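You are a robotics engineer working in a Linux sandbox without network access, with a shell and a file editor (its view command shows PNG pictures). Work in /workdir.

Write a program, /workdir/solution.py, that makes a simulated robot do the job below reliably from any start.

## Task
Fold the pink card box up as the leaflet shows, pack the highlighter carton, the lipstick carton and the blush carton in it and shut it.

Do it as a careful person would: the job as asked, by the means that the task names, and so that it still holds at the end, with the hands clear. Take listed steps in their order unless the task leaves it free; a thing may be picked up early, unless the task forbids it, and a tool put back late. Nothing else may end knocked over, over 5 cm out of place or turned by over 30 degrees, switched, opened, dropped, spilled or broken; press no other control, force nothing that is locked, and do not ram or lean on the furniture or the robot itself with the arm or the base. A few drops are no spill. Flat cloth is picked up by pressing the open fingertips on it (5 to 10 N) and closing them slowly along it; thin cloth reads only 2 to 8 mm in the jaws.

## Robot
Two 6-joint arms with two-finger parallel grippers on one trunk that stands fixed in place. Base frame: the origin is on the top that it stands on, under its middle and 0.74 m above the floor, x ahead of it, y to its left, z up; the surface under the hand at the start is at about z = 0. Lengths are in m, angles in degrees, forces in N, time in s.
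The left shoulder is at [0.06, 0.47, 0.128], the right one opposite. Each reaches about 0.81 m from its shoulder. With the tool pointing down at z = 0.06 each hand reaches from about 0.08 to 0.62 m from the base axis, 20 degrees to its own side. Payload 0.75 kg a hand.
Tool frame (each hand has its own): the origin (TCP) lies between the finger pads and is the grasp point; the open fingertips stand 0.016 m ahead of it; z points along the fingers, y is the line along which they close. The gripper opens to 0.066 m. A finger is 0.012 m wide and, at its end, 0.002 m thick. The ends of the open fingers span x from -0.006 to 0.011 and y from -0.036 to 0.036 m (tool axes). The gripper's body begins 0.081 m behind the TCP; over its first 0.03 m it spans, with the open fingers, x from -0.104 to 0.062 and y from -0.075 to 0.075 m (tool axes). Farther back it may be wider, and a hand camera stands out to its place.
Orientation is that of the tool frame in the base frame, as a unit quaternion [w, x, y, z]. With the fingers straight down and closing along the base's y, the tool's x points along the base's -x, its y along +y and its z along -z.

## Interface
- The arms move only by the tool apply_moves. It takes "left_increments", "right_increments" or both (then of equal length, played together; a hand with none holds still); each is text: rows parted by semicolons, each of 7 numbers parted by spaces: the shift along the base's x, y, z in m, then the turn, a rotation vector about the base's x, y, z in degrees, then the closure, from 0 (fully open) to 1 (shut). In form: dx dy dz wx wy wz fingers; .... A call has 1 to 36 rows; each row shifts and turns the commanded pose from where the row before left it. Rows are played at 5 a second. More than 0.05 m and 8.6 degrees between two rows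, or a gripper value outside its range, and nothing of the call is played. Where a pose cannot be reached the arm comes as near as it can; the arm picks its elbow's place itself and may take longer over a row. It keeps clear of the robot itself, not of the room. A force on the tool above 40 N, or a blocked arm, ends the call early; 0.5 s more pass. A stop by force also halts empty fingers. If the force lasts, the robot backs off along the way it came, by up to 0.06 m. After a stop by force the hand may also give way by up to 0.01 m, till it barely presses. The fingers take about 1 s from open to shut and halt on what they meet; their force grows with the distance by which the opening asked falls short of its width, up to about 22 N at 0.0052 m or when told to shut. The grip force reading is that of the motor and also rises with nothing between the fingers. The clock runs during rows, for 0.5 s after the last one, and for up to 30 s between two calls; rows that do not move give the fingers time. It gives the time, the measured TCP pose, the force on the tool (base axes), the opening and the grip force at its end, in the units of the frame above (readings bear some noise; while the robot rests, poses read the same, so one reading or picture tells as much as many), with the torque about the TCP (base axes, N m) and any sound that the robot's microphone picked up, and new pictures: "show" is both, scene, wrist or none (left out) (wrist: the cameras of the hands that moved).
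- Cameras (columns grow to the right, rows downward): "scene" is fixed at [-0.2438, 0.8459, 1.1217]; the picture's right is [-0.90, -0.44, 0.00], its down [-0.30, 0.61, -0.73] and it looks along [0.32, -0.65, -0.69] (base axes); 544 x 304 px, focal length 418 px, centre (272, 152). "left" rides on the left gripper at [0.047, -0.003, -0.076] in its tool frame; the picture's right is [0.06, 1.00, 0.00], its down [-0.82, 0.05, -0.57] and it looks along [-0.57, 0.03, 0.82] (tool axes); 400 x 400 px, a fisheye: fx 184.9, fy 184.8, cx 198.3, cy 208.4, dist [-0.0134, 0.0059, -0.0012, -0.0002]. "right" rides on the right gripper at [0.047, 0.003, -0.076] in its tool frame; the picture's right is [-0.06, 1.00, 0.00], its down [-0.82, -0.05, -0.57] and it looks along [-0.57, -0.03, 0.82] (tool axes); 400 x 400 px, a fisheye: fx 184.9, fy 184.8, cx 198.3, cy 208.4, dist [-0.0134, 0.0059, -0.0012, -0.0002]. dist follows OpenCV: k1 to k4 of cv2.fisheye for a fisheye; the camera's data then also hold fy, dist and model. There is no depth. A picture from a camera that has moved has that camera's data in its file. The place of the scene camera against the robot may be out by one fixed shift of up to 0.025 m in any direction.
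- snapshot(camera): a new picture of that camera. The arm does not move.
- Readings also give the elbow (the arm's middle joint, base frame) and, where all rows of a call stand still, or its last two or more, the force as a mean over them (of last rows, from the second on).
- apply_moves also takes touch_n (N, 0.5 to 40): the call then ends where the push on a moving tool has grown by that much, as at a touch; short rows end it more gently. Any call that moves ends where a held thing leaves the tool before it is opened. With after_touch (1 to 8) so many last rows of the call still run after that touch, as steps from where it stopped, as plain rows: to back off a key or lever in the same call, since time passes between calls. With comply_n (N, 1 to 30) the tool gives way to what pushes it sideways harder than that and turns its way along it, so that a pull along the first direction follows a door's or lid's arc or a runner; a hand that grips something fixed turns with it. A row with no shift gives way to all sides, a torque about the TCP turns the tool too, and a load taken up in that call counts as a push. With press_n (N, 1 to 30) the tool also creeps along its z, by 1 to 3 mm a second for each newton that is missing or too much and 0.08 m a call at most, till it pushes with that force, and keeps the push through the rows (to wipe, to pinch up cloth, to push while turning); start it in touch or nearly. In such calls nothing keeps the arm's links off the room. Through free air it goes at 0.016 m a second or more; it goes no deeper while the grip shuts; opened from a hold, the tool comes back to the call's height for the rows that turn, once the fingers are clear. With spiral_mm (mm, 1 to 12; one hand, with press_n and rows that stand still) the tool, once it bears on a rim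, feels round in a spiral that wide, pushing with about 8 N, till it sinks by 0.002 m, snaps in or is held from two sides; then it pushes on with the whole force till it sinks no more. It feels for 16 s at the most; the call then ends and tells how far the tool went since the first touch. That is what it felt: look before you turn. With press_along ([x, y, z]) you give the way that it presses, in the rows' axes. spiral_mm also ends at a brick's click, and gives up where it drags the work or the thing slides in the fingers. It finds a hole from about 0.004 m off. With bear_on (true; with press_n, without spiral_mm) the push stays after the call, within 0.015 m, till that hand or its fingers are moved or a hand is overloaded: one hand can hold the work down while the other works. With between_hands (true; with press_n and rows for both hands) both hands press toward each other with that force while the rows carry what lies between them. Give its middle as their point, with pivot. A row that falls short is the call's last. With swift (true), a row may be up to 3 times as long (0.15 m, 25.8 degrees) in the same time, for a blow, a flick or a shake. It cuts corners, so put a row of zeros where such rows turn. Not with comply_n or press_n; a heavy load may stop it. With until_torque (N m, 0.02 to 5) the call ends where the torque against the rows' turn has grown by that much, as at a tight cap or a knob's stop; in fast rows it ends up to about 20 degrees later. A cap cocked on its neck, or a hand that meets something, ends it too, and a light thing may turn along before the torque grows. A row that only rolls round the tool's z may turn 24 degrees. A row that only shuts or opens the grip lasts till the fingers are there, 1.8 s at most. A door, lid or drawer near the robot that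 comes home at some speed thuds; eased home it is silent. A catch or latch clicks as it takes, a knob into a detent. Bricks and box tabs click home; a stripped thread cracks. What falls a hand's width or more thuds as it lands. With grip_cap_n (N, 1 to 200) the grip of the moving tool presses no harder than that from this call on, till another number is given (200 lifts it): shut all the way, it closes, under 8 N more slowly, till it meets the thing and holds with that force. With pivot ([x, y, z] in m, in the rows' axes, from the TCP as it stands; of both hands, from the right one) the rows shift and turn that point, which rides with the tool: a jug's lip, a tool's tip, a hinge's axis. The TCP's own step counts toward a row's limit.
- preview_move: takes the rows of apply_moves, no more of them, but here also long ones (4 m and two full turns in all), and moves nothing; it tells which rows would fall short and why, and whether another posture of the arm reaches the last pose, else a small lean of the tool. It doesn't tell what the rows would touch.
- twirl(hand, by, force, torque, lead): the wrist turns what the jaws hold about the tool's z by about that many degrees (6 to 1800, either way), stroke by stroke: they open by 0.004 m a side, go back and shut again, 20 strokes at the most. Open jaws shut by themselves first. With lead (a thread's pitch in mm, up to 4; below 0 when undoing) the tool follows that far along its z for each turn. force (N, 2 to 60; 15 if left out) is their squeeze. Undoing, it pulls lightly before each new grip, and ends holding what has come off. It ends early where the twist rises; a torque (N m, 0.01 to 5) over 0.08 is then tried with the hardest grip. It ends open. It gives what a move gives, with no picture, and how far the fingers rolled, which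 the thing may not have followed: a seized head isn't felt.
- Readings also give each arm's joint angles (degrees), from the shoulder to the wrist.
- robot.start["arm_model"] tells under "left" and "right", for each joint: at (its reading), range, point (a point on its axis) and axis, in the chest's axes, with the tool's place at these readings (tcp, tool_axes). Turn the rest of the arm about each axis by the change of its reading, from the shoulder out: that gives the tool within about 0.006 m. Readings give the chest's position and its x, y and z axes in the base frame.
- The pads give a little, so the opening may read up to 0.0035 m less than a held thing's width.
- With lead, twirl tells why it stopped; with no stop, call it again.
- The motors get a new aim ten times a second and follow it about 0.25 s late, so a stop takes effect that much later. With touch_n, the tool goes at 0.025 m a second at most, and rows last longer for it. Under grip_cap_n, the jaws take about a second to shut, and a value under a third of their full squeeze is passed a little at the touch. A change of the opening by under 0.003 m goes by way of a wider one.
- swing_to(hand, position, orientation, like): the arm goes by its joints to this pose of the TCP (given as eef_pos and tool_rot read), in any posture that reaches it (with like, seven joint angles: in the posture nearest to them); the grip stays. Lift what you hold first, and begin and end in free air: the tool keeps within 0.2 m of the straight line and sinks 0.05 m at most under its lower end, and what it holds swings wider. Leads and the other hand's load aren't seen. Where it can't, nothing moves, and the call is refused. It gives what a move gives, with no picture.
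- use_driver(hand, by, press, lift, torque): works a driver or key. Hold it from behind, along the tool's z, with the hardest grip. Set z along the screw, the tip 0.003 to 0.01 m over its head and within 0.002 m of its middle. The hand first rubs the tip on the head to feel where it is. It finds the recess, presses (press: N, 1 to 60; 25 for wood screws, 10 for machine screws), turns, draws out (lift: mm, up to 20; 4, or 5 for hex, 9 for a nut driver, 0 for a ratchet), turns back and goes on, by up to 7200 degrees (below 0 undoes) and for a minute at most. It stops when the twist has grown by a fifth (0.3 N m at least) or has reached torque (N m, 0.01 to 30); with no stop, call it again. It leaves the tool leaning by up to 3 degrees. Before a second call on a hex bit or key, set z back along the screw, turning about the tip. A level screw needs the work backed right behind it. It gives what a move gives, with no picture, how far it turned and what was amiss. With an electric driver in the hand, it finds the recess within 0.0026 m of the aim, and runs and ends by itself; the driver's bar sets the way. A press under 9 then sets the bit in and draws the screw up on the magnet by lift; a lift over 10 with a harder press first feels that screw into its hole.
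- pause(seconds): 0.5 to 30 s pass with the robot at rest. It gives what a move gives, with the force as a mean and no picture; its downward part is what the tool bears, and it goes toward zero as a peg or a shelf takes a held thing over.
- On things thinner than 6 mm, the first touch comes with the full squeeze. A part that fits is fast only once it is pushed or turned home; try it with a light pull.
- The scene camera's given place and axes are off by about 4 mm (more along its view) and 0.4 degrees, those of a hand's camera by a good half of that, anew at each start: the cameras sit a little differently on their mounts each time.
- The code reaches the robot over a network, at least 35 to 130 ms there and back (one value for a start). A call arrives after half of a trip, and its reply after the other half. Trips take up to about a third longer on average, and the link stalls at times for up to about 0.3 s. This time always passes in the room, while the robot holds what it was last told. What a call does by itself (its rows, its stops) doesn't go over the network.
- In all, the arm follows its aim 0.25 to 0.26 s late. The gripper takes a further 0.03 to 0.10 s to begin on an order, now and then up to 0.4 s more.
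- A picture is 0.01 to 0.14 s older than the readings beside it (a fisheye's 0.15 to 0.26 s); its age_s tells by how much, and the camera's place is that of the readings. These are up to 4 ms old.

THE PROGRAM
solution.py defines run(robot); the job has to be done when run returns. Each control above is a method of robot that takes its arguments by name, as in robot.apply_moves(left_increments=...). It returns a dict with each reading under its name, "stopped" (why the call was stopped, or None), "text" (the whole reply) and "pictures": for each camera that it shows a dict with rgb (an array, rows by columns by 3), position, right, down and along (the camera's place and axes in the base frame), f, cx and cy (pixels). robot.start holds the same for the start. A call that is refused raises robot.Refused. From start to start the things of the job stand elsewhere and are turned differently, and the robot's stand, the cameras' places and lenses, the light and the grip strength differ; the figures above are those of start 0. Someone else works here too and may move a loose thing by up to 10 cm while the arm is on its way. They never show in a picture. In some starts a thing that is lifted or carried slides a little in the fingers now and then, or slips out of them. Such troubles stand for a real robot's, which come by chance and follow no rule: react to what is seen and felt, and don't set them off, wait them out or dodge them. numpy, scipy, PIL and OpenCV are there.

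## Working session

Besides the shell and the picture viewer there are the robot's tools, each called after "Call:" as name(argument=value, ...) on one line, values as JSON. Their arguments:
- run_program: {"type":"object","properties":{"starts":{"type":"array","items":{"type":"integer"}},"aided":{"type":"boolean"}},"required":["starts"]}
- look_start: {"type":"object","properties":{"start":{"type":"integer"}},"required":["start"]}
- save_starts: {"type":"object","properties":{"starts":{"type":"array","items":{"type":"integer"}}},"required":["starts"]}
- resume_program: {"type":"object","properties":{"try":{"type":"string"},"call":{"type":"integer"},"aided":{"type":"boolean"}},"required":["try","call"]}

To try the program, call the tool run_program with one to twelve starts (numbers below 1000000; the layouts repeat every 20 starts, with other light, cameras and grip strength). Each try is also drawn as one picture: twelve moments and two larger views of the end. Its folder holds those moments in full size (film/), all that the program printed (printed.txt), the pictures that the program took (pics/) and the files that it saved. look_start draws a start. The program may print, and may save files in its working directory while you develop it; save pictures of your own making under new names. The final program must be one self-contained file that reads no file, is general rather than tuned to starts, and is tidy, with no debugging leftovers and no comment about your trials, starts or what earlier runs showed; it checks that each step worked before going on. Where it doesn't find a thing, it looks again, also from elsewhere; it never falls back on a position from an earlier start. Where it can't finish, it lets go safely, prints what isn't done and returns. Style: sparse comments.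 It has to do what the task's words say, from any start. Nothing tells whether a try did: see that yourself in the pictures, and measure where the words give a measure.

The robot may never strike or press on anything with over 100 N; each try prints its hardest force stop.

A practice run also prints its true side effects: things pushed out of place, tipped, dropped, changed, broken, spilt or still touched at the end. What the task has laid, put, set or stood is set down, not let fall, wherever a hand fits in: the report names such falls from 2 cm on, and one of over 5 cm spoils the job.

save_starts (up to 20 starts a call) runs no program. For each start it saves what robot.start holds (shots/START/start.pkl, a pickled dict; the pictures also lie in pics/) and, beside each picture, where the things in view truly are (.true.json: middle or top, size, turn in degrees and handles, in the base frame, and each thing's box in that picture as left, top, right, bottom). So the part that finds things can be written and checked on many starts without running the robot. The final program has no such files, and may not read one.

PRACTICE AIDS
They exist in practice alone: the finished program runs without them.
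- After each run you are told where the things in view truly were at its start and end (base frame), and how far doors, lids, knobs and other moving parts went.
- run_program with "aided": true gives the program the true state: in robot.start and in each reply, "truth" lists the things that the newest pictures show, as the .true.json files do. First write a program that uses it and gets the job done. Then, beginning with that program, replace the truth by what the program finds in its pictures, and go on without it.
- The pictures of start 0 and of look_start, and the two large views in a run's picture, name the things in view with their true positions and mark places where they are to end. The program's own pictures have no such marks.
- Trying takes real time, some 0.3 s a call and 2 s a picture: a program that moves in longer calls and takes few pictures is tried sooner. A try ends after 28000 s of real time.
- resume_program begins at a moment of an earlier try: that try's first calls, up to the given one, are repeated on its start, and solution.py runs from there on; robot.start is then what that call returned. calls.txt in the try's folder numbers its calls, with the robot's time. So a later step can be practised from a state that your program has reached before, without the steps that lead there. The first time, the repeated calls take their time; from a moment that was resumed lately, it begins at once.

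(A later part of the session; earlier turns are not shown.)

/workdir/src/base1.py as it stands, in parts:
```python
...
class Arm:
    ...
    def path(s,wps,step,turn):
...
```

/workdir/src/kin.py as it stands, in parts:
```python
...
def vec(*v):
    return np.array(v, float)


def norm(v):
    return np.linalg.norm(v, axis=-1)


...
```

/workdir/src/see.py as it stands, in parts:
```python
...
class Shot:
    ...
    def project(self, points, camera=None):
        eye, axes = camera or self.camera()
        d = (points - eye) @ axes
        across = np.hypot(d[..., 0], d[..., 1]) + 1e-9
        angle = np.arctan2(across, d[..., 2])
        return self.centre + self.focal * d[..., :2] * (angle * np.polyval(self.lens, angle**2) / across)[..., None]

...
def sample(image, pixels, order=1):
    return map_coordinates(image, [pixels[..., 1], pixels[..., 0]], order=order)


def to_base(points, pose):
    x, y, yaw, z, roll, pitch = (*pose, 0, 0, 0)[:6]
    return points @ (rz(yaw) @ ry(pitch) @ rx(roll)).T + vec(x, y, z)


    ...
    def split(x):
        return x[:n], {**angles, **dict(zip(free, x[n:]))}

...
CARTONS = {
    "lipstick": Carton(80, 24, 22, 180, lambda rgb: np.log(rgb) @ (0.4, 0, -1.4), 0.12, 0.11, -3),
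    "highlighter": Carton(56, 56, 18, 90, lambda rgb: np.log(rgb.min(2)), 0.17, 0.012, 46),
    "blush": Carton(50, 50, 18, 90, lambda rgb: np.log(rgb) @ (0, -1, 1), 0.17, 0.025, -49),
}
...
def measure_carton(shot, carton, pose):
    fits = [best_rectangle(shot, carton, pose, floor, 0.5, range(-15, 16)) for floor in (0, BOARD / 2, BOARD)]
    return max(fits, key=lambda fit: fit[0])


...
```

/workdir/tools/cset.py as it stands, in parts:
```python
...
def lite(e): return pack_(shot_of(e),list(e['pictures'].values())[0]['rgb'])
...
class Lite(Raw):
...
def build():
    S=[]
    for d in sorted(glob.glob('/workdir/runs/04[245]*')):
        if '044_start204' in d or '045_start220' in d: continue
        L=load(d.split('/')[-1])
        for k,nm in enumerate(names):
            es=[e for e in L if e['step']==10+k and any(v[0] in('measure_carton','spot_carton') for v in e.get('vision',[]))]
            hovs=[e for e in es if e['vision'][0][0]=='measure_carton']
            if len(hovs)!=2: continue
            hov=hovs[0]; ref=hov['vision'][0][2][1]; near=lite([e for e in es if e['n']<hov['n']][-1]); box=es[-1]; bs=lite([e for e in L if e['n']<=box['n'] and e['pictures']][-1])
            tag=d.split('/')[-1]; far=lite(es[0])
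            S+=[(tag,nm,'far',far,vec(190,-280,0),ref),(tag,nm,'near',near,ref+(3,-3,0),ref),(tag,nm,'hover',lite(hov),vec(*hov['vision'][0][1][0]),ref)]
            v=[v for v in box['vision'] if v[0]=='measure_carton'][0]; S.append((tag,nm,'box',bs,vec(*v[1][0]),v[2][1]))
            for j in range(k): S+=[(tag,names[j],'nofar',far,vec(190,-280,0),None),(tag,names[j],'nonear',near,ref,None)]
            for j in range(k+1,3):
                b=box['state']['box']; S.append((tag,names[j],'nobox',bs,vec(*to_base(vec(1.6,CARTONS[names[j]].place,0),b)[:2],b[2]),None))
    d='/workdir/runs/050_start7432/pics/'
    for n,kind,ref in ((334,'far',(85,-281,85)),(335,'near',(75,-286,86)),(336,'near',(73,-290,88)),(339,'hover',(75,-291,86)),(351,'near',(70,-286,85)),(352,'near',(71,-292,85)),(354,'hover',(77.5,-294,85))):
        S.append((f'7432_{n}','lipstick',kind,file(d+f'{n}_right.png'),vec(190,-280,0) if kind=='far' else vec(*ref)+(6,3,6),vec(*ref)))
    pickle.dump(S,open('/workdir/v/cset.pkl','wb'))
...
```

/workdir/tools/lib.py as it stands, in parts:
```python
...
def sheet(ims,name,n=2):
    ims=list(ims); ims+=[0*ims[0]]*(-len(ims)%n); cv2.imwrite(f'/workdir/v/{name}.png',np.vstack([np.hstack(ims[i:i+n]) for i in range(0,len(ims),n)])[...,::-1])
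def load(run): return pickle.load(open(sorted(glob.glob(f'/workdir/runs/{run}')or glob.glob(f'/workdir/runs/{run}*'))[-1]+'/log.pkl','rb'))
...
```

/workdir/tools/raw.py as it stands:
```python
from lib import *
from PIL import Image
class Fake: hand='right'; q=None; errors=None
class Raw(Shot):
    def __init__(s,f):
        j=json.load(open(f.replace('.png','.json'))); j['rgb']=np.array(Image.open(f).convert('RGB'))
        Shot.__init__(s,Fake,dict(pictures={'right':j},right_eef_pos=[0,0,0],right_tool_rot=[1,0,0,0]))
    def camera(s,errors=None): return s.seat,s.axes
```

Call:
run_program(starts=[7432,400,401,404,413,418], aided=true)

```text
start 7432: the program ran to its end; ended at 420 s after 177 calls; force stops 0; side effects: none; picture: runs/051_start7432/film.png
truly, at the start (base frame, m): pink card box middle [0.168, -0.041, 0.001], turned -66.0 degrees; highlighter carton middle [0.028, -0.312, 0.017], turned -84.0 degrees; pink card box inside top [0.17, -0.04, 0.003], turned -66.0 degrees; lipstick carton middle [0.116, -0.311, 0.019], turned -95.0 degrees; blush carton middle [0.204, -0.311, 0.017], turned -98.0 degrees; white wash cloth middle [0.305, -0.492, 0.019], its own corners [[0.378, -0.444, 0.003], [0.371, -0.555, 0.003], [0.236, -0.451, 0.003], [0.378, -0.417, 0.013]], 36% lying open; narrow work board middle [0.116, -0.311, 0.004], turned -90.0 degrees; pink card box right front ear middle [0.131, -0.185, 0.001], turned to -0.0 degrees (shut 90.0, open 0.0); pink card box right side middle [0.215, -0.149, 0.001], turned to -0.0 degrees (shut 90.0, open 0.0); pink card box right back ear middle [0.299, -0.112, 0.001], turned to 0.0 degrees (shut 90.0, open 0.0); white tray middle [0.125, -0.712, 0.018], turned -90.0 degrees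; pink card box right lid wing middle [0.379, -0.066, 0.001], turned to 0.0 degrees (shut 90.0, open 0.0); pink card box left lid wing middle [0.293, 0.13, 0.001], turned to 0.0 degrees (shut 90.0, open 0.0)
truly, at the end (base frame, m): pink card box middle [0.168, -0.041, 0.001], turned -66.0 degrees; highlighter carton middle [0.019, -0.312, 0.017], turned -83.0 degrees; pink card box inside top [0.17, -0.04, 0.003], turned -66.0 degrees; lipstick carton middle [0.071, -0.31, 0.019], turned -85.0 degrees; blush carton middle [0.211, -0.312, 0.017], turned -100.0 degrees; pink card box right side middle [0.215, -0.149, 0.001], turned to -0.0 degrees (shut 90.0, open 0.0); narrow work board middle [0.116, -0.311, 0.004], turned -90.0 degrees; pink card box left lid wing middle [0.293, 0.13, 0.001], turned to 0.0 degrees (shut 90.0, open 0.0); pink card box right front ear middle [0.131, -0.185, 0.001], turned to -0.0 degrees (shut 90.0, open 0.0); pink card box right back ear middle [0.299, -0.112, 0.001], turned to 0.0 degrees (shut 90.0, open 0.0); pink card box left back ear middle [0.205, 0.103, 0.001], turned to 0.0 degrees (shut 90.0, open 0.0); white wash cloth middle [0.305, -0.492, 0.019], its own corners [[0.378, -0.444, 0.003], [0.371, -0.555, 0.003], [0.236, -0.451, 0.003], [0.378, -0.417, 0.013]], 36% lying open; pink card box right lid wing middle [0.379, -0.066, 0.001], turned to 0.0 degrees (shut 90.0, open 0.0); pink card box lid middle [0.333, 0.031, 0.001], turned to -0.0 degrees (shut 90.0, open 0.0); pink card box lid flap middle [0.409, 0.064, 0.001], turned to 0.0 degrees (shut 90.0, open 0.0); pink card box left side middle [0.121, 0.067, 0.001], turned to -0.0 degrees (shut 90.0, open 0.0)
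truly, parts that move: pink card box right front ear turns from 90 (shut) to 0 (open) degrees: -0 at the start, -0 to -0 on the way, -0 at the end; pink card box right side turns from 90 (shut) to 0 (open) degrees: -0 at the start, -0 to -0 on the way, -0 at the end; pink card box right back ear turns from 90 (shut) to 0 (open) degrees: 0 at the start, 0 to 0 on the way, 0 at the end; pink card box right lid wing turns from 90 (shut) to 0 (open) degrees: 0 at the start, 0 to 0 on the way, 0 at the end; pink card box left lid wing turns from 90 (shut) to 0 (open) degrees: 0 at the start, 0 to 0 on the way, 0 at the end; pink card box front wall turns from 90 (shut) to 0 (open) degrees: -0 at the start, -0 to -0 on the way, -0 at the end; pink card box back wall turns from 90 (shut) to 0 (open) degrees: -0 at the start, -0 to -0 on the way, -0 at the end; pink card box wall top turns from 90 (shut) to 0 (open) degrees: -0 at the start, -0 to -0 on the way, -0 at the end

start 400: the program ran to its end; ended at 329 s after 181 calls; force stops 1, the hardest at 42 N; side effects: lipstick carton is still touched; blush carton is still touched; picture: runs/051_start400/film.png
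truly, at the start (base frame, m): pink card box middle [0.155, -0.057, 0.001], turned -113.0 degrees; highlighter carton middle [0.01, -0.301, 0.017], turned -92.0 degrees; pink card box inside top [0.157, -0.058, 0.003], turned -113.0 degrees; lipstick carton middle [0.097, -0.313, 0.019], turned -103.0 degrees; blush carton middle [0.184, -0.324, 0.017], turned -106.0 degrees; white wash cloth middle [0.305, -0.492, 0.019], its own corners [[0.378, -0.444, 0.003], [0.371, -0.555, 0.003], [0.236, -0.451, 0.003], [0.378, -0.417, 0.013]], 36% lying open; pink card box right lid wing middle [0.282, -0.227, 0.001], turned to 0.0 degrees (shut 90.0, open 0.0); pink card box lid flap middle [0.397, -0.16, 0.001], turned to 0.0 degrees (shut 90.0, open 0.0); pink card box right back ear middle [0.194, -0.201, 0.001], turned to 0.0 degrees (shut 90.0, open 0.0); narrow work board middle [0.097, -0.313, 0.004], turned -98.0 degrees; pink card box lid middle [0.32, -0.127, 0.001], turned to -0.0 degrees (shut 90.0, open 0.0)
truly, at the end (base frame, m): pink card box middle [0.155, -0.057, 0.001], turned -113.0 degrees; highlighter carton middle [0.004, -0.3, 0.017], turned -91.0 degrees; pink card box inside top [0.157, -0.058, 0.003], turned -113.0 degrees; lipstick carton middle [0.167, -0.308, 0.036], turned -109.0 degrees; blush carton middle [0.201, -0.324, 0.017], turned -109.0 degrees; narrow work board middle [0.097, -0.312, 0.004], turned -98.0 degrees; pink card box right back ear middle [0.194, -0.201, 0.001], turned to 0.0 degrees (shut 90.0, open 0.0); pink card box right lid wing middle [0.282, -0.227, 0.001], turned to 0.0 degrees (shut 90.0, open 0.0); pink card box right side middle [0.109, -0.165, 0.001], turned to -0.0 degrees (shut 90.0, open 0.0); pink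 card box back wall middle [0.24, -0.093, 0.001], turned to -0.0 degrees (shut 90.0, open 0.0); pink card box right front ear middle [0.025, -0.129, 0.001], turned to -0.0 degrees (shut 90.0, open 0.0); pink card box lid middle [0.32, -0.127, 0.001], turned to -0.0 degrees (shut 90.0, open 0.0); white wash cloth middle [0.305, -0.492, 0.019], its own corners [[0.378, -0.444, 0.003], [0.371, -0.555, 0.003], [0.236, -0.451, 0.003], [0.378, -0.417, 0.013]], 36% lying open; pink card box lid flap middle [0.397, -0.16, 0.001], turned to 0.0 degrees (shut 90.0, open 0.0); pink card box front wall middle [0.07, -0.021, 0.001], turned to -0.0 degrees (shut 90.0, open 0.0); pink card box left side middle [0.201, 0.051, 0.001], turned to -0.0 degrees (shut 90.0, open 0.0)
truly, parts that move: pink card box right lid wing turns from 90 (shut) to 0 (open) degrees: 0 at the start, 0 to 0 on the way, 0 at the end; pink card box lid flap turns from 90 (shut) to 0 (open) degrees: 0 at the start, 0 to 0 on the way, 0 at the end; pink card box right back ear turns from 90 (shut) to 0 (open) degrees: 0 at the start, 0 to 0 on the way, 0 at the end; pink card box lid turns from 90 (shut) to 0 (open) degrees: -0 at the start, -0 to -0 on the way, -0 at the end; pink card box back wall turns from 90 (shut) to 0 (open) degrees: -0 at the start, -0 to -0 on the way, -0 at the end; pink card box right side turns from 90 (shut) to 0 (open) degrees: -0 at the start, -0 to -0 on the way, -0 at the end; pink card box left lid wing turns from 90 (shut) to 0 (open) degrees: 0 at the start, 0 to 0 on the way, 0 at the end; pink card box right front ear turns from 90 (shut) to 0 (open) degrees: -0 at the start, -0 to -0 on the way, -0 at the end

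start 401: the program ran to its end; ended at 415 s after 224 calls; force stops 0; side effects: lipstick carton is still touched; picture: runs/051_start401/film.png
truly, at the start (base frame, m): pink card box middle [0.165, -0.074, 0.001], turned -75.0 degrees; highlighter carton middle [0.281, -0.303, 0.017], turned 101.0 degrees; pink card box inside top [0.167, -0.074, 0.003], turned -75.0 degrees; lipstick carton middle [0.193, -0.311, 0.019], turned 90.0 degrees; blush carton middle [0.105, -0.319, 0.017], turned 87.0 degrees; pink card box lid middle [0.339, -0.028, 0.001], turned to -0.0 degrees (shut 90.0, open 0.0); pink card box back wall middle [0.254, -0.051, 0.001], turned to -0.0 degrees (shut 90.0, open 0.0); pink card box left lid wing middle [0.314, 0.076, 0.001], turned to 0.0 degrees (shut 90.0, open 0.0); pink card box left back ear middle [0.223, 0.063, 0.001], turned to 0.0 degrees (shut 90.0, open 0.0); pink card box lid flap middle [0.419, -0.006, 0.001], turned to 0.0 degrees (shut 90.0, open 0.0); pink card box right lid wing middle [0.369, -0.13, 0.001], turned to 0.0 degrees (shut 90.0, open 0.0); pink card box left side middle [0.135, 0.039, 0.001], turned to -0.0 degrees (shut 90.0, open 0.0); pink card box right back ear middle [0.284, -0.164, 0.001], turned to 0.0 degrees (shut 90.0, open 0.0); pink card box right side middle [0.196, -0.188, 0.001], turned to -0.0 degrees (shut 90.0, open 0.0); white wash cloth middle [0.305, -0.492, 0.019], its own corners [[0.377, -0.445, 0.003], [0.37, -0.555, 0.003], [0.236, -0.451, 0.003], [0.378, -0.417, 0.013]], 36% lying open; pink card box front wall middle [0.076, -0.098, 0.001], turned to -0.0 degrees (shut 90.0, open 0.0)
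truly, at the end (base frame, m): pink card box middle [0.165, -0.074, 0.001], turned -75.0 degrees; highlighter carton middle [0.304, -0.296, 0.017], turned 98.0 degrees; pink card box inside top [0.167, -0.074, 0.003], turned -75.0 degrees; lipstick carton middle [0.244, -0.302, 0.071], turned 104.0 degrees; blush carton middle [0.091, -0.32, 0.017], turned 89.0 degrees; narrow work board middle [0.193, -0.31, 0.004], turned 95.0 degrees; pink card box right side middle [0.196, -0.188, 0.001], turned to -0.0 degrees (shut 90.0, open 0.0); pink card box right back ear middle [0.284, -0.164, 0.001], turned to 0.0 degrees (shut 90.0, open 0.0); pink card box right front ear middle [0.107, -0.212, 0.001], turned to -0.0 degrees (shut 90.0, open 0.0); white wash cloth middle [0.305, -0.492, 0.019], its own corners [[0.377, -0.445, 0.003], [0.37, -0.555, 0.003], [0.236, -0.451, 0.003], [0.378, -0.417, 0.013]], 36% lying open; pink card box right lid wing middle [0.369, -0.13, 0.001], turned to 0.0 degrees (shut 90.0, open 0.0); pink card box back wall middle [0.254, -0.051, 0.001], turned to -0.0 degrees (shut 90.0, open 0.0); pink card box front wall middle [0.076, -0.098, 0.001], turned to -0.0 degrees (shut 90.0, open 0.0); pink card box left lid wing middle [0.314, 0.076, 0.001], turned to 0.0 degrees (shut 90.0, open 0.0); pink card box wall top middle [0.048, -0.106, 0.001], turned to -0.0 degrees (shut 90.0, open 0.0); pink card box left back ear middle [0.223, 0.063, 0.001], turned to 0.0 degrees (shut 90.0, open 0.0)
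truly, parts that move: pink card box lid turns from 90 (shut) to 0 (open) degrees: -0 at the start, -0 to -0 on the way, -0 at the end; pink card box back wall turns from 90 (shut) to 0 (open) degrees: -0 at the start, -0 to -0 on the way, -0 at the end; pink card box left lid wing turns from 90 (shut) to 0 (open) degrees: 0 at the start, 0 to 0 on the way, 0 at the end; pink card box left back ear turns from 90 (shut) to 0 (open) degrees: 0 at the start, 0 to 0 on the way, 0 at the end; pink card box lid flap turns from 90 (shut) to 0 (open) degrees: 0 at the start, 0 to 0 on the way, 0 at the end; pink card box right lid wing turns from 90 (shut) to 0 (open) degrees: 0 at the start, 0 to 0 on the way, 0 at the end; pink card box left side turns from 90 (shut) to 0 (open) degrees: -0 at the start, -0 to -0 on the way, -0 at the end; pink card box right back ear turns from 90 (shut) to 0 (open) degrees: 0 at the start, 0 to 0 on the way, 0 at the end

start 404: the program ran to its end; ended at 284 s after 103 calls; force stops 0; side effects: none; picture: runs/051_start404/film.png
truly, at the start (base frame, m): pink card box middle [0.164, -0.012, 0.001], turned -99.0 degrees; highlighter carton middle [0.029, -0.322, 0.017], turned -84.0 degrees; pink card box inside top [0.166, -0.012, 0.003], turned -99.0 degrees; lipstick carton middle [0.117, -0.322, 0.019], turned -95.0 degrees; blush carton middle [0.205, -0.322, 0.017], turned -98.0 degrees; white wash cloth middle [0.305, -0.492, 0.019], its own corners [[0.378, -0.444, 0.003], [0.371, -0.555, 0.003], [0.236, -0.451, 0.003], [0.378, -0.417, 0.013]], 36% lying open; lilac tray middle [0.44, -0.755, 0.018], turned -90.0 degrees; narrow work board middle [0.117, -0.322, 0.004], turned -90.0 degrees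; white tray middle [0.125, -0.712, 0.018], turned -90.0 degrees; pink card box left back ear middle [0.273, 0.089, 0.001], turned to 0.0 degrees (shut 90.0, open 0.0)
truly, at the end (base frame, m): pink card box middle [0.164, -0.012, 0.001], turned -99.0 degrees; highlighter carton middle [0.029, -0.322, 0.017], turned -84.0 degrees; pink card box inside top [0.166, -0.012, 0.003], turned -99.0 degrees; lipstick carton middle [0.082, -0.313, 0.019], turned -84.0 degrees; blush carton middle [0.205, -0.322, 0.017], turned -98.0 degrees; pink card box right back ear middle [0.236, -0.143, 0.001], turned to 0.0 degrees (shut 90.0, open 0.0); pink card box right lid wing middle [0.328, -0.147, 0.001], turned to 0.0 degrees (shut 90.0, open 0.0); narrow work board middle [0.117, -0.322, 0.004], turned -90.0 degrees; pink card box left back ear middle [0.273, 0.089, 0.001], turned to 0.0 degrees (shut 90.0, open 0.0); pink card box right side middle [0.146, -0.128, 0.001], turned to -0.0 degrees (shut 90.0, open 0.0); pink card box left side middle [0.183, 0.104, 0.001], turned to -0.0 degrees (shut 90.0, open 0.0); white wash cloth middle [0.305, -0.492, 0.019], its own corners [[0.378, -0.444, 0.003], [0.371, -0.555, 0.003], [0.236, -0.451, 0.003], [0.378, -0.417, 0.013]], 36% lying open; pink card box left lid wing middle [0.362, 0.064, 0.001], turned to 0.0 degrees (shut 90.0, open 0.0); pink card box left front ear middle [0.092, 0.118, 0.001], turned to -0.0 degrees (shut 90.0, open 0.0); pink card box lid middle [0.342, -0.041, 0.001], turned to -0.0 degrees (shut 90.0, open 0.0); pink card box back wall middle [0.255, -0.027, 0.001], turned to -0.0 degrees (shut 90.0, open 0.0)
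truly, parts that move: pink card box left back ear turns from 90 (shut) to 0 (open) degrees: 0 at the start, 0 to 0 on the way, 0 at the end; pink card box left side turns from 90 (shut) to 0 (open) degrees: -0 at the start, -0 to -0 on the way, -0 at the end; pink card box left front ear turns from 90 (shut) to 0 (open) degrees: -0 at the start, -0 to -0 on the way, -0 at the end; pink card box left lid wing turns from 90 (shut) to 0 (open) degrees: 0 at the start, 0 to 0 on the way, 0 at the end; pink card box back wall turns from 90 (shut) to 0 (open) degrees: -0 at the start, -0 to -0 on the way, -0 at the end; pink card box lid turns from 90 (shut) to 0 (open) degrees: -0 at the start, -0 to -0 on the way, -0 at the end; pink card box front wall turns from 90 (shut) to 0 (open) degrees: -0 at the start, -0 to -0 on the way, -0 at the end; pink card box wall top turns from 90 (shut) to 0 (open) degrees: -0 at the start, -0 to -0 on the way, -0 at the end

start 413: the program ran to its end; ended at 431 s after 224 calls; force stops 0; side effects: lipstick carton is still touched; picture: runs/051_start413/film.png
truly, at the start (base frame, m): pink card box middle [0.19, -0.024, 0.001], turned -108.0 degrees; highlighter carton middle [0.206, -0.323, 0.017], turned -86.0 degrees; pink card box inside top [0.191, -0.024, 0.003], turned -108.0 degrees; lipstick carton middle [0.294, -0.326, 0.019], turned -97.0 degrees; blush carton middle [0.382, -0.33, 0.017], turned -100.0 degrees; narrow work board middle [0.294, -0.326, 0.004], turned -92.0 degrees; white wash cloth middle [0.305, -0.492, 0.019], its own corners [[0.378, -0.444, 0.003], [0.371, -0.555, 0.003], [0.236, -0.451, 0.003], [0.378, -0.417, 0.013]], 36% lying open; pink card box right lid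 wing middle [0.329, -0.183, 0.001], turned to 0.0 degrees (shut 90.0, open 0.0); pink card box right back ear middle [0.239, -0.164, 0.001], turned to 0.0 degrees (shut 90.0, open 0.0); pink card box right side middle [0.152, -0.136, 0.001], turned to -0.0 degrees (shut 90.0, open 0.0); pink card box lid middle [0.36, -0.081, 0.001], turned to -0.0 degrees (shut 90.0, open 0.0); pink card box lid flap middle [0.439, -0.107, 0.001], turned to 0.0 degrees (shut 90.0, open 0.0); pink card box back wall middle [0.277, -0.053, 0.001], turned to -0.0 degrees (shut 90.0, open 0.0); pink card box right front ear middle [0.065, -0.106, 0.001], turned to -0.0 degrees (shut 90.0, open 0.0)
truly, at the end (base frame, m): pink card box middle [0.19, -0.024, 0.001], turned -108.0 degrees; highlighter carton middle [0.193, -0.325, 0.017], turned -85.0 degrees; pink card box inside top [0.191, -0.024, 0.003], turned -108.0 degrees; lipstick carton middle [0.251, -0.317, 0.072], turned -86.0 degrees; blush carton middle [0.41, -0.334, 0.017], turned -106.0 degrees; narrow work board middle [0.294, -0.326, 0.004], turned -92.0 degrees; pink card box right back ear middle [0.239, -0.164, 0.001], turned to 0.0 degrees (shut 90.0, open 0.0); pink card box right lid wing middle [0.329, -0.183, 0.001], turned to 0.0 degrees (shut 90.0, open 0.0); white wash cloth middle [0.305, -0.492, 0.019], its own corners [[0.378, -0.444, 0.003], [0.371, -0.555, 0.003], [0.236, -0.451, 0.003], [0.378, -0.417, 0.013]], 36% lying open; pink card box right side middle [0.152, -0.136, 0.001], turned to -0.0 degrees (shut 90.0, open 0.0); pink card box lid middle [0.36, -0.081, 0.001], turned to -0.0 degrees (shut 90.0, open 0.0); pink card box left side middle [0.227, 0.088, 0.001], turned to -0.0 degrees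 (shut 90.0, open 0.0); pink card box back wall middle [0.277, -0.053, 0.001], turned to -0.0 degrees (shut 90.0, open 0.0); pink card box left front ear middle [0.139, 0.116, 0.001], turned to -0.0 degrees (shut 90.0, open 0.0); pink card box right front ear middle [0.065, -0.106, 0.001], turned to -0.0 degrees (shut 90.0, open 0.0); pink card box lid flap middle [0.439, -0.107, 0.001], turned to 0.0 degrees (shut 90.0, open 0.0)
truly, parts that move: pink card box right lid wing turns from 90 (shut) to 0 (open) degrees: 0 at the start, 0 to 0 on the way, 0 at the end; pink card box right back ear turns from 90 (shut) to 0 (open) degrees: 0 at the start, 0 to 0 on the way, 0 at the end; pink card box right side turns from 90 (shut) to 0 (open) degrees: -0 at the start, -0 to -0 on the way, -0 at the end; pink card box lid turns from 90 (shut) to 0 (open) degrees: -0 at the start, -0 to -0 on the way, -0 at the end; pink card box lid flap turns from 90 (shut) to 0 (open) degrees: 0 at the start, 0 to 0 on the way, 0 at the end; pink card box back wall turns from 90 (shut) to 0 (open) degrees: -0 at the start, -0 to -0 on the way, -0 at the end; pink card box right front ear turns from 90 (shut) to 0 (open) degrees: -0 at the start, -0 to -0 on the way, -0 at the end; pink card box front wall turns from 90 (shut) to 0 (open) degrees: -0 at the start, -0 to -0 on the way, -0 at the end

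start 418: the program ran to its end; ended at 363 s after 200 calls; force stops 0; side effects: lipstick carton is still touched; picture: runs/051_start418/film.png
truly, at the start (base frame, m): pink card box middle [0.186, 0.026, 0.001], turned -119.0 degrees; highlighter carton middle [0.076, -0.251, 0.017], turned -86.0 degrees; pink card box inside top [0.188, 0.025, 0.003], turned -119.0 degrees; lipstick carton middle [0.164, -0.253, 0.019], turned -97.0 degrees; blush carton middle [0.251, -0.256, 0.017], turned -100.0 degrees; white wash cloth middle [0.305, -0.442, 0.019], its own corners [[0.378, -0.394, 0.003], [0.371, -0.505, 0.003], [0.236, -0.401, 0.003], [0.378, -0.367, 0.013]], 36% lying open; narrow work board middle [0.164, -0.253, 0.004], turned -92.0 degrees; pink card box right lid wing middle [0.295, -0.156, 0.001], turned to 0.0 degrees (shut 90.0, open 0.0); pink card box right back ear middle [0.21, -0.121, 0.001], turned to 0.0 degrees (shut 90.0, open 0.0); pink card box lid flap middle [0.416, -0.101, 0.001], turned to 0.0 degrees (shut 90.0, open 0.0); pink card box lid middle [0.343, -0.061, 0.001], turned to -0.0 degrees (shut 90.0, open 0.0); pink card box right side middle [0.129, -0.077, 0.001], turned to -0.0 degrees (shut 90.0, open 0.0); pink card box back wall middle [0.267, -0.019, 0.001], turned to -0.0 degrees (shut 90.0, open 0.0)
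truly, at the end (base frame, m): pink card box middle [0.186, 0.026, 0.001], turned -119.0 degrees; highlighter carton middle [0.065, -0.251, 0.017], turned -85.0 degrees; pink card box inside top [0.188, 0.025, 0.003], turned -119.0 degrees; lipstick carton middle [0.123, -0.246, 0.071], turned -86.0 degrees; blush carton middle [0.266, -0.258, 0.017], turned -104.0 degrees; narrow work board middle [0.164, -0.253, 0.004], turned -92.0 degrees; pink card box right back ear middle [0.21, -0.121, 0.001], turned to 0.0 degrees (shut 90.0, open 0.0); pink card box right side middle [0.129, -0.077, 0.001], turned to -0.0 degrees (shut 90.0, open 0.0); pink card box right lid wing middle [0.295, -0.156, 0.001], turned to 0.0 degrees (shut 90.0, open 0.0); pink card box left front ear middle [0.163, 0.173, 0.001], turned to -0.0 degrees (shut 90.0, open 0.0); pink card box right front ear middle [0.049, -0.033, 0.001], turned to -0.0 degrees (shut 90.0, open 0.0); pink card box left side middle [0.243, 0.129, 0.001], turned to -0.0 degrees (shut 90.0, open 0.0); white wash cloth middle [0.305, -0.442, 0.019], its own corners [[0.378, -0.394, 0.003], [0.371, -0.505, 0.003], [0.236, -0.401, 0.003], [0.378, -0.367, 0.013]], 36% lying open; pink card box back wall middle [0.267, -0.019, 0.001], turned to -0.0 degrees (shut 90.0, open 0.0); pink card box left back ear middle [0.323, 0.084, 0.001], turned to 0.0 degrees (shut 90.0, open 0.0); pink card box lid middle [0.343, -0.061, 0.001], turned to -0.0 degrees (shut 90.0, open 0.0)
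truly, parts that move: pink card box right lid wing turns from 90 (shut) to 0 (open) degrees: 0 at the start, 0 to 0 on the way, 0 at the end; pink card box right back ear turns from 90 (shut) to 0 (open) degrees: 0 at the start, 0 to 0 on the way, 0 at the end; pink card box lid flap turns from 90 (shut) to 0 (open) degrees: 0 at the start, 0 to 0 on the way, 0 at the end; pink card box lid turns from 90 (shut) to 0 (open) degrees: -0 at the start, -0 to -0 on the way, -0 at the end; pink card box right side turns from 90 (shut) to 0 (open) degrees: -0 at the start, -0 to -0 on the way, -0 at the end; pink card box back wall turns from 90 (shut) to 0 (open) degrees: -0 at the start, -0 to -0 on the way, -0 at the end; pink card box right front ear turns from 90 (shut) to 0 (open) degrees: -0 at the start, -0 to -0 on the way, -0 at the end; pink card box left lid wing turns from 90 (shut) to 0 (open) degrees: 0 at the start, 0 to 0 on the way, 0 at the end
```

```bash
cd /workdir && for s in 7432 400 401 404 413 418; do echo "## $s"; grep -E "RESULT|TROUBLE|PLACE|Error|Trouble" runs/051_start$s/printed.txt | cut -c1-130 | tr '\n' ';'; echo; done; ./pr 051_start404 170 | sed -n '/PLACE/,$p' | grep -v -e ' park ' -e let_go -e feel_down | head -60
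```

```text
## 7432
RESULT took in 1;PLACE highlighter 12 [  79.5 -307.6  -84.8];RESULT took in 1;PLACE blush 7 [ 161.7 -297.2 -101.3];RESULT took in 1;PLACE highlighter 5 [  68.5 -308.6  -84. ];TROUBLE the lipstick carton seems to have been moved;TROUBLE the lipstick carton seems to have been moved;TROUBLE the lipstick carton seems to have been moved;TROUBLE the lipstick carton is not to be seen;    raise SystemError('failed');SystemError: failed;
## 400
TROUBLE the lipstick carton seems to have been moved;RESULT took in 2;PLACE highlighter 12 [  54.  -300.3  -91.3];RESULT took in 1;PLACE blush 7 [ 136.9 -306.9 -106.2];TROUBLE the fingers do not get down beside the lipstick carton;RESULT took in 2;PLACE highlighter 5 [  46.2 -296.7  -93. ];RESULT took in 1;PLACE blush 2 [ 157.2 -311.2 -108. ];    raise (Slip if "held thing" in stopped else Trouble)(stopped);<run_path>.Trouble: stopped in row 1 (right hand): the force on the tool passed its limit at 42 N (the readings are from after the;
## 401
RESULT took in 1;PLACE highlighter 12 [ 230.2 -304.7  -80.7];RESULT took in 1;PLACE blush 7 [ 151.9 -322.   -95.9];RESULT took in 1;PLACE highlighter 5 [ 238.3 -301.3  -79. ];TROUBLE the lipstick carton seems to have been moved;RESULT took in 2;PLACE blush 2 [ 142.3 -309.4  -92. ];RESULT took in 1;PLACE highlighter 8 [ 243.6 -301.9  -75.5];TROUBLE the fingers do not get down beside the lipstick carton;RESULT took in 2;
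## 404
RESULT took in 1;PLACE highlighter 12 [  71.7 -310.8  -83.9];TROUBLE the lipstick carton seems to have been moved;TROUBLE the lipstick carton seems to have been moved;TROUBLE the lipstick carton seems to have been moved;TROUBLE the lipstick carton seems to have been moved;    raise SystemError('failed');SystemError: failed;
## 413
RESULT took in 1;PLACE highlighter 12 [ 256.7 -314.2  -80.4];RESULT took in 1;PLACE blush 7 [ 339.1 -315.6  -94.6];RESULT took in 1;PLACE highlighter 5 [ 249.2 -320.5  -86. ];RESULT took in 1;PLACE blush 2 [ 351.8 -312.7 -100. ];TROUBLE the fingers do not get down beside the lipstick carton;RESULT took in 2;PLACE highlighter 8 [ 245.2 -313.1  -86. ];RESULT took in 1;
## 418
RESULT took in 1;PLACE highlighter 12 [ 124.6 -235.7  -86.6];RESULT took in 1;PLACE blush 7 [ 209.2 -237.4  -97.4];RESULT took in 1;PLACE highlighter 5 [ 117.9 -247.3  -86. ];TROUBLE the lipstick carton seems to have been moved;RESULT took in 2;PLACE blush 2 [ 219.6 -241.7 -103. ];RESULT took in 1;PLACE highlighter 8 [ 114.7 -244.9  -90.4];RESULT took in 1;
PLACE highlighter 12 [  71.7 -310.8  -83.9]
#42 main |r[-38 -306 82] e[-2.1 0.2 1. ] F[1 -3 -2] o23.0  lips(78 -311 88 6/12)
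#43 set_down |r[-39 -307 75] e[-2.4 -0.5 0.3] F[-1 0 3] o23.0  lips(78 -312 80 6/13)
#44 set_down |r[-37 -305 56] e[-0.3 1. -0.6] F[0 1 2] o23.0  lips(80 -310 61 6/12)
#45 set_down |r[-36 -307 43] e[0.1 -0.3 0.5] F[-1 0 2] o23.0  lips(80 -311 48 6/12)
#47 set_down |r[-35 -306 20] e[1.4 0.6 -0.3] F[0 0 5]  lips(82 -313 19 6/0)
#49 shoot |r[69 -214 180] e[1. -0.2 1.3] F[-1 -3 -2]  
  spot_carton 0.58 [ 196.5 -323.8   80. ]
#50 shoot |r[91 -256 111] e[2. -1. 2.1] F[2 4 1]  
  spot_carton 0.59 [ 196.5 -323.8   80. ]
  measure_carton 0.42 [ 196.9 -324.9   82. ]
  lettering 0.176
#51 shoot |r[69 -215 180] e[0.8 -0.9 1.3] F[-1 -3 -2]  
  spot_carton 0.59 [  92.3 -310.6   95. ]
#52 shoot |r[-26 -261 109] e[0.5 -0.3 0.8] F[0 4 1]  
  spot_carton 0.40 [  83.4 -309.6  110. ]
  measure_carton 0.20 [  70.4 -337.9  113. ]
#53 shoot |r[-54 -299 109] e[1.7 -1.8 0.9] F[-1 4 0]  
  spot_carton 0.38 [  78.1 -312.2  100. ]
  measure_carton 0.22 [  73.8 -314.2   96. ]
#54 shoot |r[-44 -267 110] e[1.2 0.8 1.9] F[1 -3 -1]  
  spot_carton 0.32 [  82.5 -308.9  110. ]
  measure_carton 0.18 [  69.1 -335.8  112. ]
#55 shoot |r[-61 -235 180] e[-1. 0.7 1.2] F[0 -3 -2]  
  spot_carton 0.31 [  82.3 -309.2  105. ]
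#56 shoot |r[-43 -263 109] e[0.8 0.4 0.2] F[-1 4 1]  
  spot_carton 0.32 [  69.9 -306.7   60. ]
  measure_carton 0.17 [  83.9 -331.7   75. ]
#57 shoot |r[-17 -282 109] e[0.2 -0.1 0.8] F[0 4 0]  
  spot_carton 0.35 [  82.6 -311.3  105. ]
  measure_carton 0.17 [  79.9 -312.7  107. ]
  lettering 0.602
#58 pick |r[-28 -308 46] e[0.1 -1.2 -0.3] F[0 0 2]  
  measure_carton 0.29 [  65.7 -342.8  -61. ]
TROUBLE the lipstick carton seems to have been moved
#63 shoot |r[69 -213 180] e[1.2 1.2 1.5] F[-1 -4 -2]  
  spot_carton 0.60 [  92.3 -310.6   95. ]
#64 shoot |r[-26 -261 110] e[1. 0.3 1.6] F[0 4 1]  
  spot_carton 0.40 [  83.4 -309.6  110. ]
  measure_carton 0.19 [  68.  -343.4  122. ]
#65 shoot |r[-62 -305 109] e[0.7 2.1 0.9] F[-1 4 1]  
  spot_carton 0.41 [  76.9 -313.4  100. ]
  measure_carton 0.26 [  73.9 -313.7   96. ]
#66 shoot |r[-44 -264 109] e[1.1 3.4 0.3] F[0 -4 -1]  
  spot_carton 0.33 [  82.6 -308.4  110. ]
  measure_carton 0.19 [  66.1 -340.5  119. ]
#67 shoot |r[-60 -234 179] e[0.6 1.2 0.2] F[1 -3 -2]  
  spot_carton 0.33 [  82.3 -309.2  105. ]
#68 shoot |r[-43 -262 109] e[1.2 1.8 0. ] F[-1 4 1]  
  spot_carton 0.32 [  69.9 -306.7   60. ]
  measure_carton 0.17 [  84.3 -332.7   74. ]
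#69 shoot |r[-15 -282 110] e[0.6 0.8 1.3] F[0 4 1]  
  spot_carton 0.33 [  82.4 -309.9  110. ]
  measure_carton 0.18 [  80.2 -312.8  108. ]
  lettering 0.451
#70 pick |r[-29 -306 46] e[-1.2 0.2 0.2] F[0 0 2]  
  measure_carton 0.29 [  66.4 -342.2  -62. ]
TROUBLE the lipstick carton seems to have been moved
#75 shoot |r[70 -213 181] e[1.9 0.6 2.9] F[-1 -3 -2]  
  spot_carton 0.60 [  92.3 -310.6   95. ]
```

```bash
cd /workdir && cat > tools/lset.py <<'E'
from cset import *
def build():
    T=[]
    for d in sorted(glob.glob('/workdir/runs/05[1-9]*'))+sorted(glob.glob('/workdir/runs/04[2456]*')):
        if not os.path.exists(d+'/log.pkl'): continue
        L=load(d.split('/')[-1]); cal=[(e,v) for e in L for v in e.get('vision',[]) if v[0]=='calibrate']
        if not cal: continue
        for e in L:
            if e['step']!=10 and e['step']<100 or not e['pictures'] or 'right' not in e['pictures'] or e['tag'] not in('shoot','pick') or not e.get('vision') or e['vision'][0][0] not in('spot_carton','measure_carton'): continue
            t=e['T'].get('lipstick carton'); ref=vec(1000*t['centre'][0],1000*t['centre'][1],t['yaw']); j=lite(e); z=j['position'][2]
            kind='far' if z>.24 else 'near' if z>.17 else 'hover'; at=vec(*e['vision'][0][1][0],0)[:3]
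            if kind!='far' and norm((at-ref)[:2])>45: continue
            T.append((d.split('/')[-1]+':%d'%e['n'],kind,j,at,ref))
    pickle.dump(T,open('/workdir/v/lset.pkl','wb'))
if __name__=='__main__': build()
T=pickle.load(open('/workdir/v/lset.pkl','rb')); print(len(T))
def rect(s,pose,pitch=.5,n=120,z=30):
    g=to_base(pitch*np.mgrid[-n:n+1,-n:n+1,:1][...,0].T,(*pose,z)); u=s.project(g); return np.dstack([sample(s.rgb[...,k],u) for k in range(3)])
E
./py tools/lset.py; ./py - <<'E'
from lset import *
ims=[]
sel=[t for t in T if t[0].startswith('051_start404')][3:12]+[t for t in T if t[0].startswith('051_start7432')][-18:-10]+[t for t in T if t[0].startswith('045_start220')][:3]+[t for t in T if t[1]=='near' and t[0][:3]=='044'][:8]
for tag,kind,j,at,ref in sel:
    s=Lite(j); im=np.uint8(np.clip((rect(s,ref)/s.level)**.6*255,0,255))[::-1].copy(); cv2.putText(im,tag[9:]+kind,(2,12),0,.4,(255,255,0)); ims.append(im)
sheet(ims,'lip',7)
E
```

```text
644
266
644
266
```

View /workdir/v/lip.png

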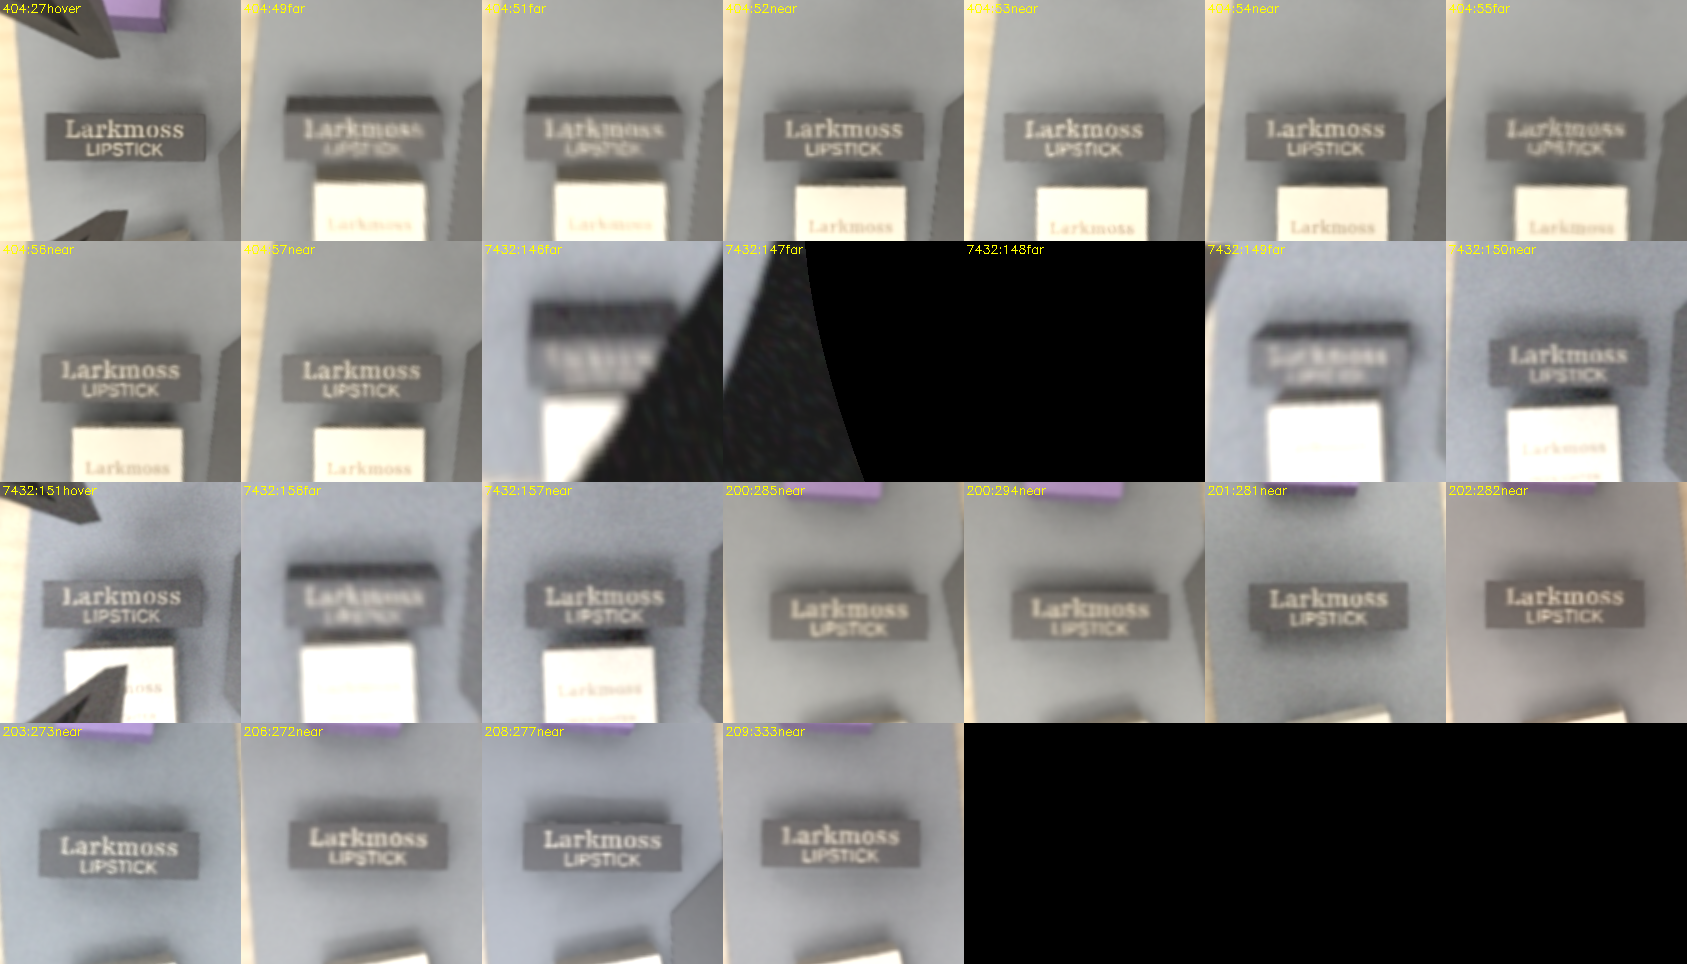

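```bash
cd /workdir && ./py - <<'E'
from lset import *
acc=[]
for tag,kind,j,at,ref in T:
    if kind=='hover' and tag[:3] in('044','045') and len(acc)<14:
        s=Lite(j); m,p=measure_carton(s,CARTONS['lipstick'],ref)
        if m>.55: acc.append(np.log(rect(s,p,.5,90)[60:121]))
a=np.mean(acc,0); g=a[...,0]-a[30,14,0]
print('rows',np.round(g[:,60:120].mean(1),2).tolist()); print('rows outer',np.round(np.c_[g[:,32:50],g[:,132:150]].mean(1),2).tolist())
print('cols big',np.round(g[30:44].mean(0)[20:165:2],1).tolist()); print('cols small',np.round(g[12:23].mean(0)[40:145:2],1).tolist()); print(a[36,40:140].mean(0)-a[30,14])
E
```

```text
644
266
rows [0.59, 0.58, 0.57, 0.54, 0.45, 0.31, 0.17, 0.09, 0.08, 0.15, 0.3, 0.46, 0.56, 0.59, 0.59, 0.59, 0.61, 0.61, 0.61, 0.62, 0.68, 0.73, 0.69, 0.52, 0.29, 0.11, 0.06, 0.14, 0.34, 0.56, 0.68, 0.69, 0.64, 0.6, 0.58, 0.58, 0.58, 0.61, 0.68, 0.72, 0.69, 0.54, 0.33, 0.16, 0.08, 0.05, 0.04, 0.02, -0.02, -0.05, -0.07, -0.09, -0.09, -0.04, 0.03, 0.08, 0.12, 0.14, 0.17, 0.19, 0.22]
rows outer [0.62, 0.62, 0.6, 0.56, 0.48, 0.37, 0.25, 0.15, 0.1, 0.09, 0.08, 0.08, 0.08, 0.07, 0.07, 0.07, 0.06, 0.05, 0.05, 0.04, 0.03, 0.03, 0.03, 0.02, 0.01, 0.01, 0.04, 0.13, 0.3, 0.5, 0.66, 0.73, 0.74, 0.7, 0.62, 0.55, 0.5, 0.48, 0.49, 0.47, 0.4, 0.29, 0.21, 0.16, 0.15, 0.13, 0.09, 0.03, -0.02, -0.05, -0.08, -0.09, -0.06, 0.02, 0.11, 0.19, 0.24, 0.27, 0.3, 0.32, 0.35]
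cols big [-0.0, -0.0, -0.0, -0.0, 0.0, 0.2, 0.6, 0.9, 0.7, 0.4, 0.2, 0.3, 0.3, 0.4, 0.6, 0.7, 0.7, 0.8, 0.6, 0.3, 0.3, 0.7, 0.8, 0.6, 0.4, 0.3, 0.5, 0.9, 0.9, 0.7, 0.7, 0.7, 0.4, 0.2, 0.5, 0.8, 0.7, 0.4, 0.6, 0.8, 0.5, 0.4, 0.7, 0.7, 0.3, 0.3, 0.6, 0.6, 0.4, 0.5, 0.7, 0.5, 0.3, 0.6, 0.6, 0.6, 0.7, 0.5, 0.3, 0.6, 0.7, 0.6, 0.7, 0.5, 0.1, 0.0, -0.0, -0.0, -0.0, -0.0, -0.0, -0.0, -0.0]
cols small [0.0, 0.0, 0.0, 0.0, 0.1, 0.4, 0.7, 0.7, 0.3, 0.2, 0.5, 0.7, 0.7, 0.8, 0.8, 0.6, 0.6, 0.6, 0.5, 0.6, 0.7, 0.7, 0.8, 0.6, 0.4, 0.4, 0.8, 0.7, 0.3, 0.4, 0.8, 0.7, 0.7, 0.7, 0.5, 0.4, 0.5, 0.5, 0.7, 0.9, 0.7, 0.7, 0.6, 0.2, 0.1, 0.1, 0.0, 0.0, 0.0, 0.0, 0.1, 0.0, 0.0]
[0.59 0.55 0.42]
```

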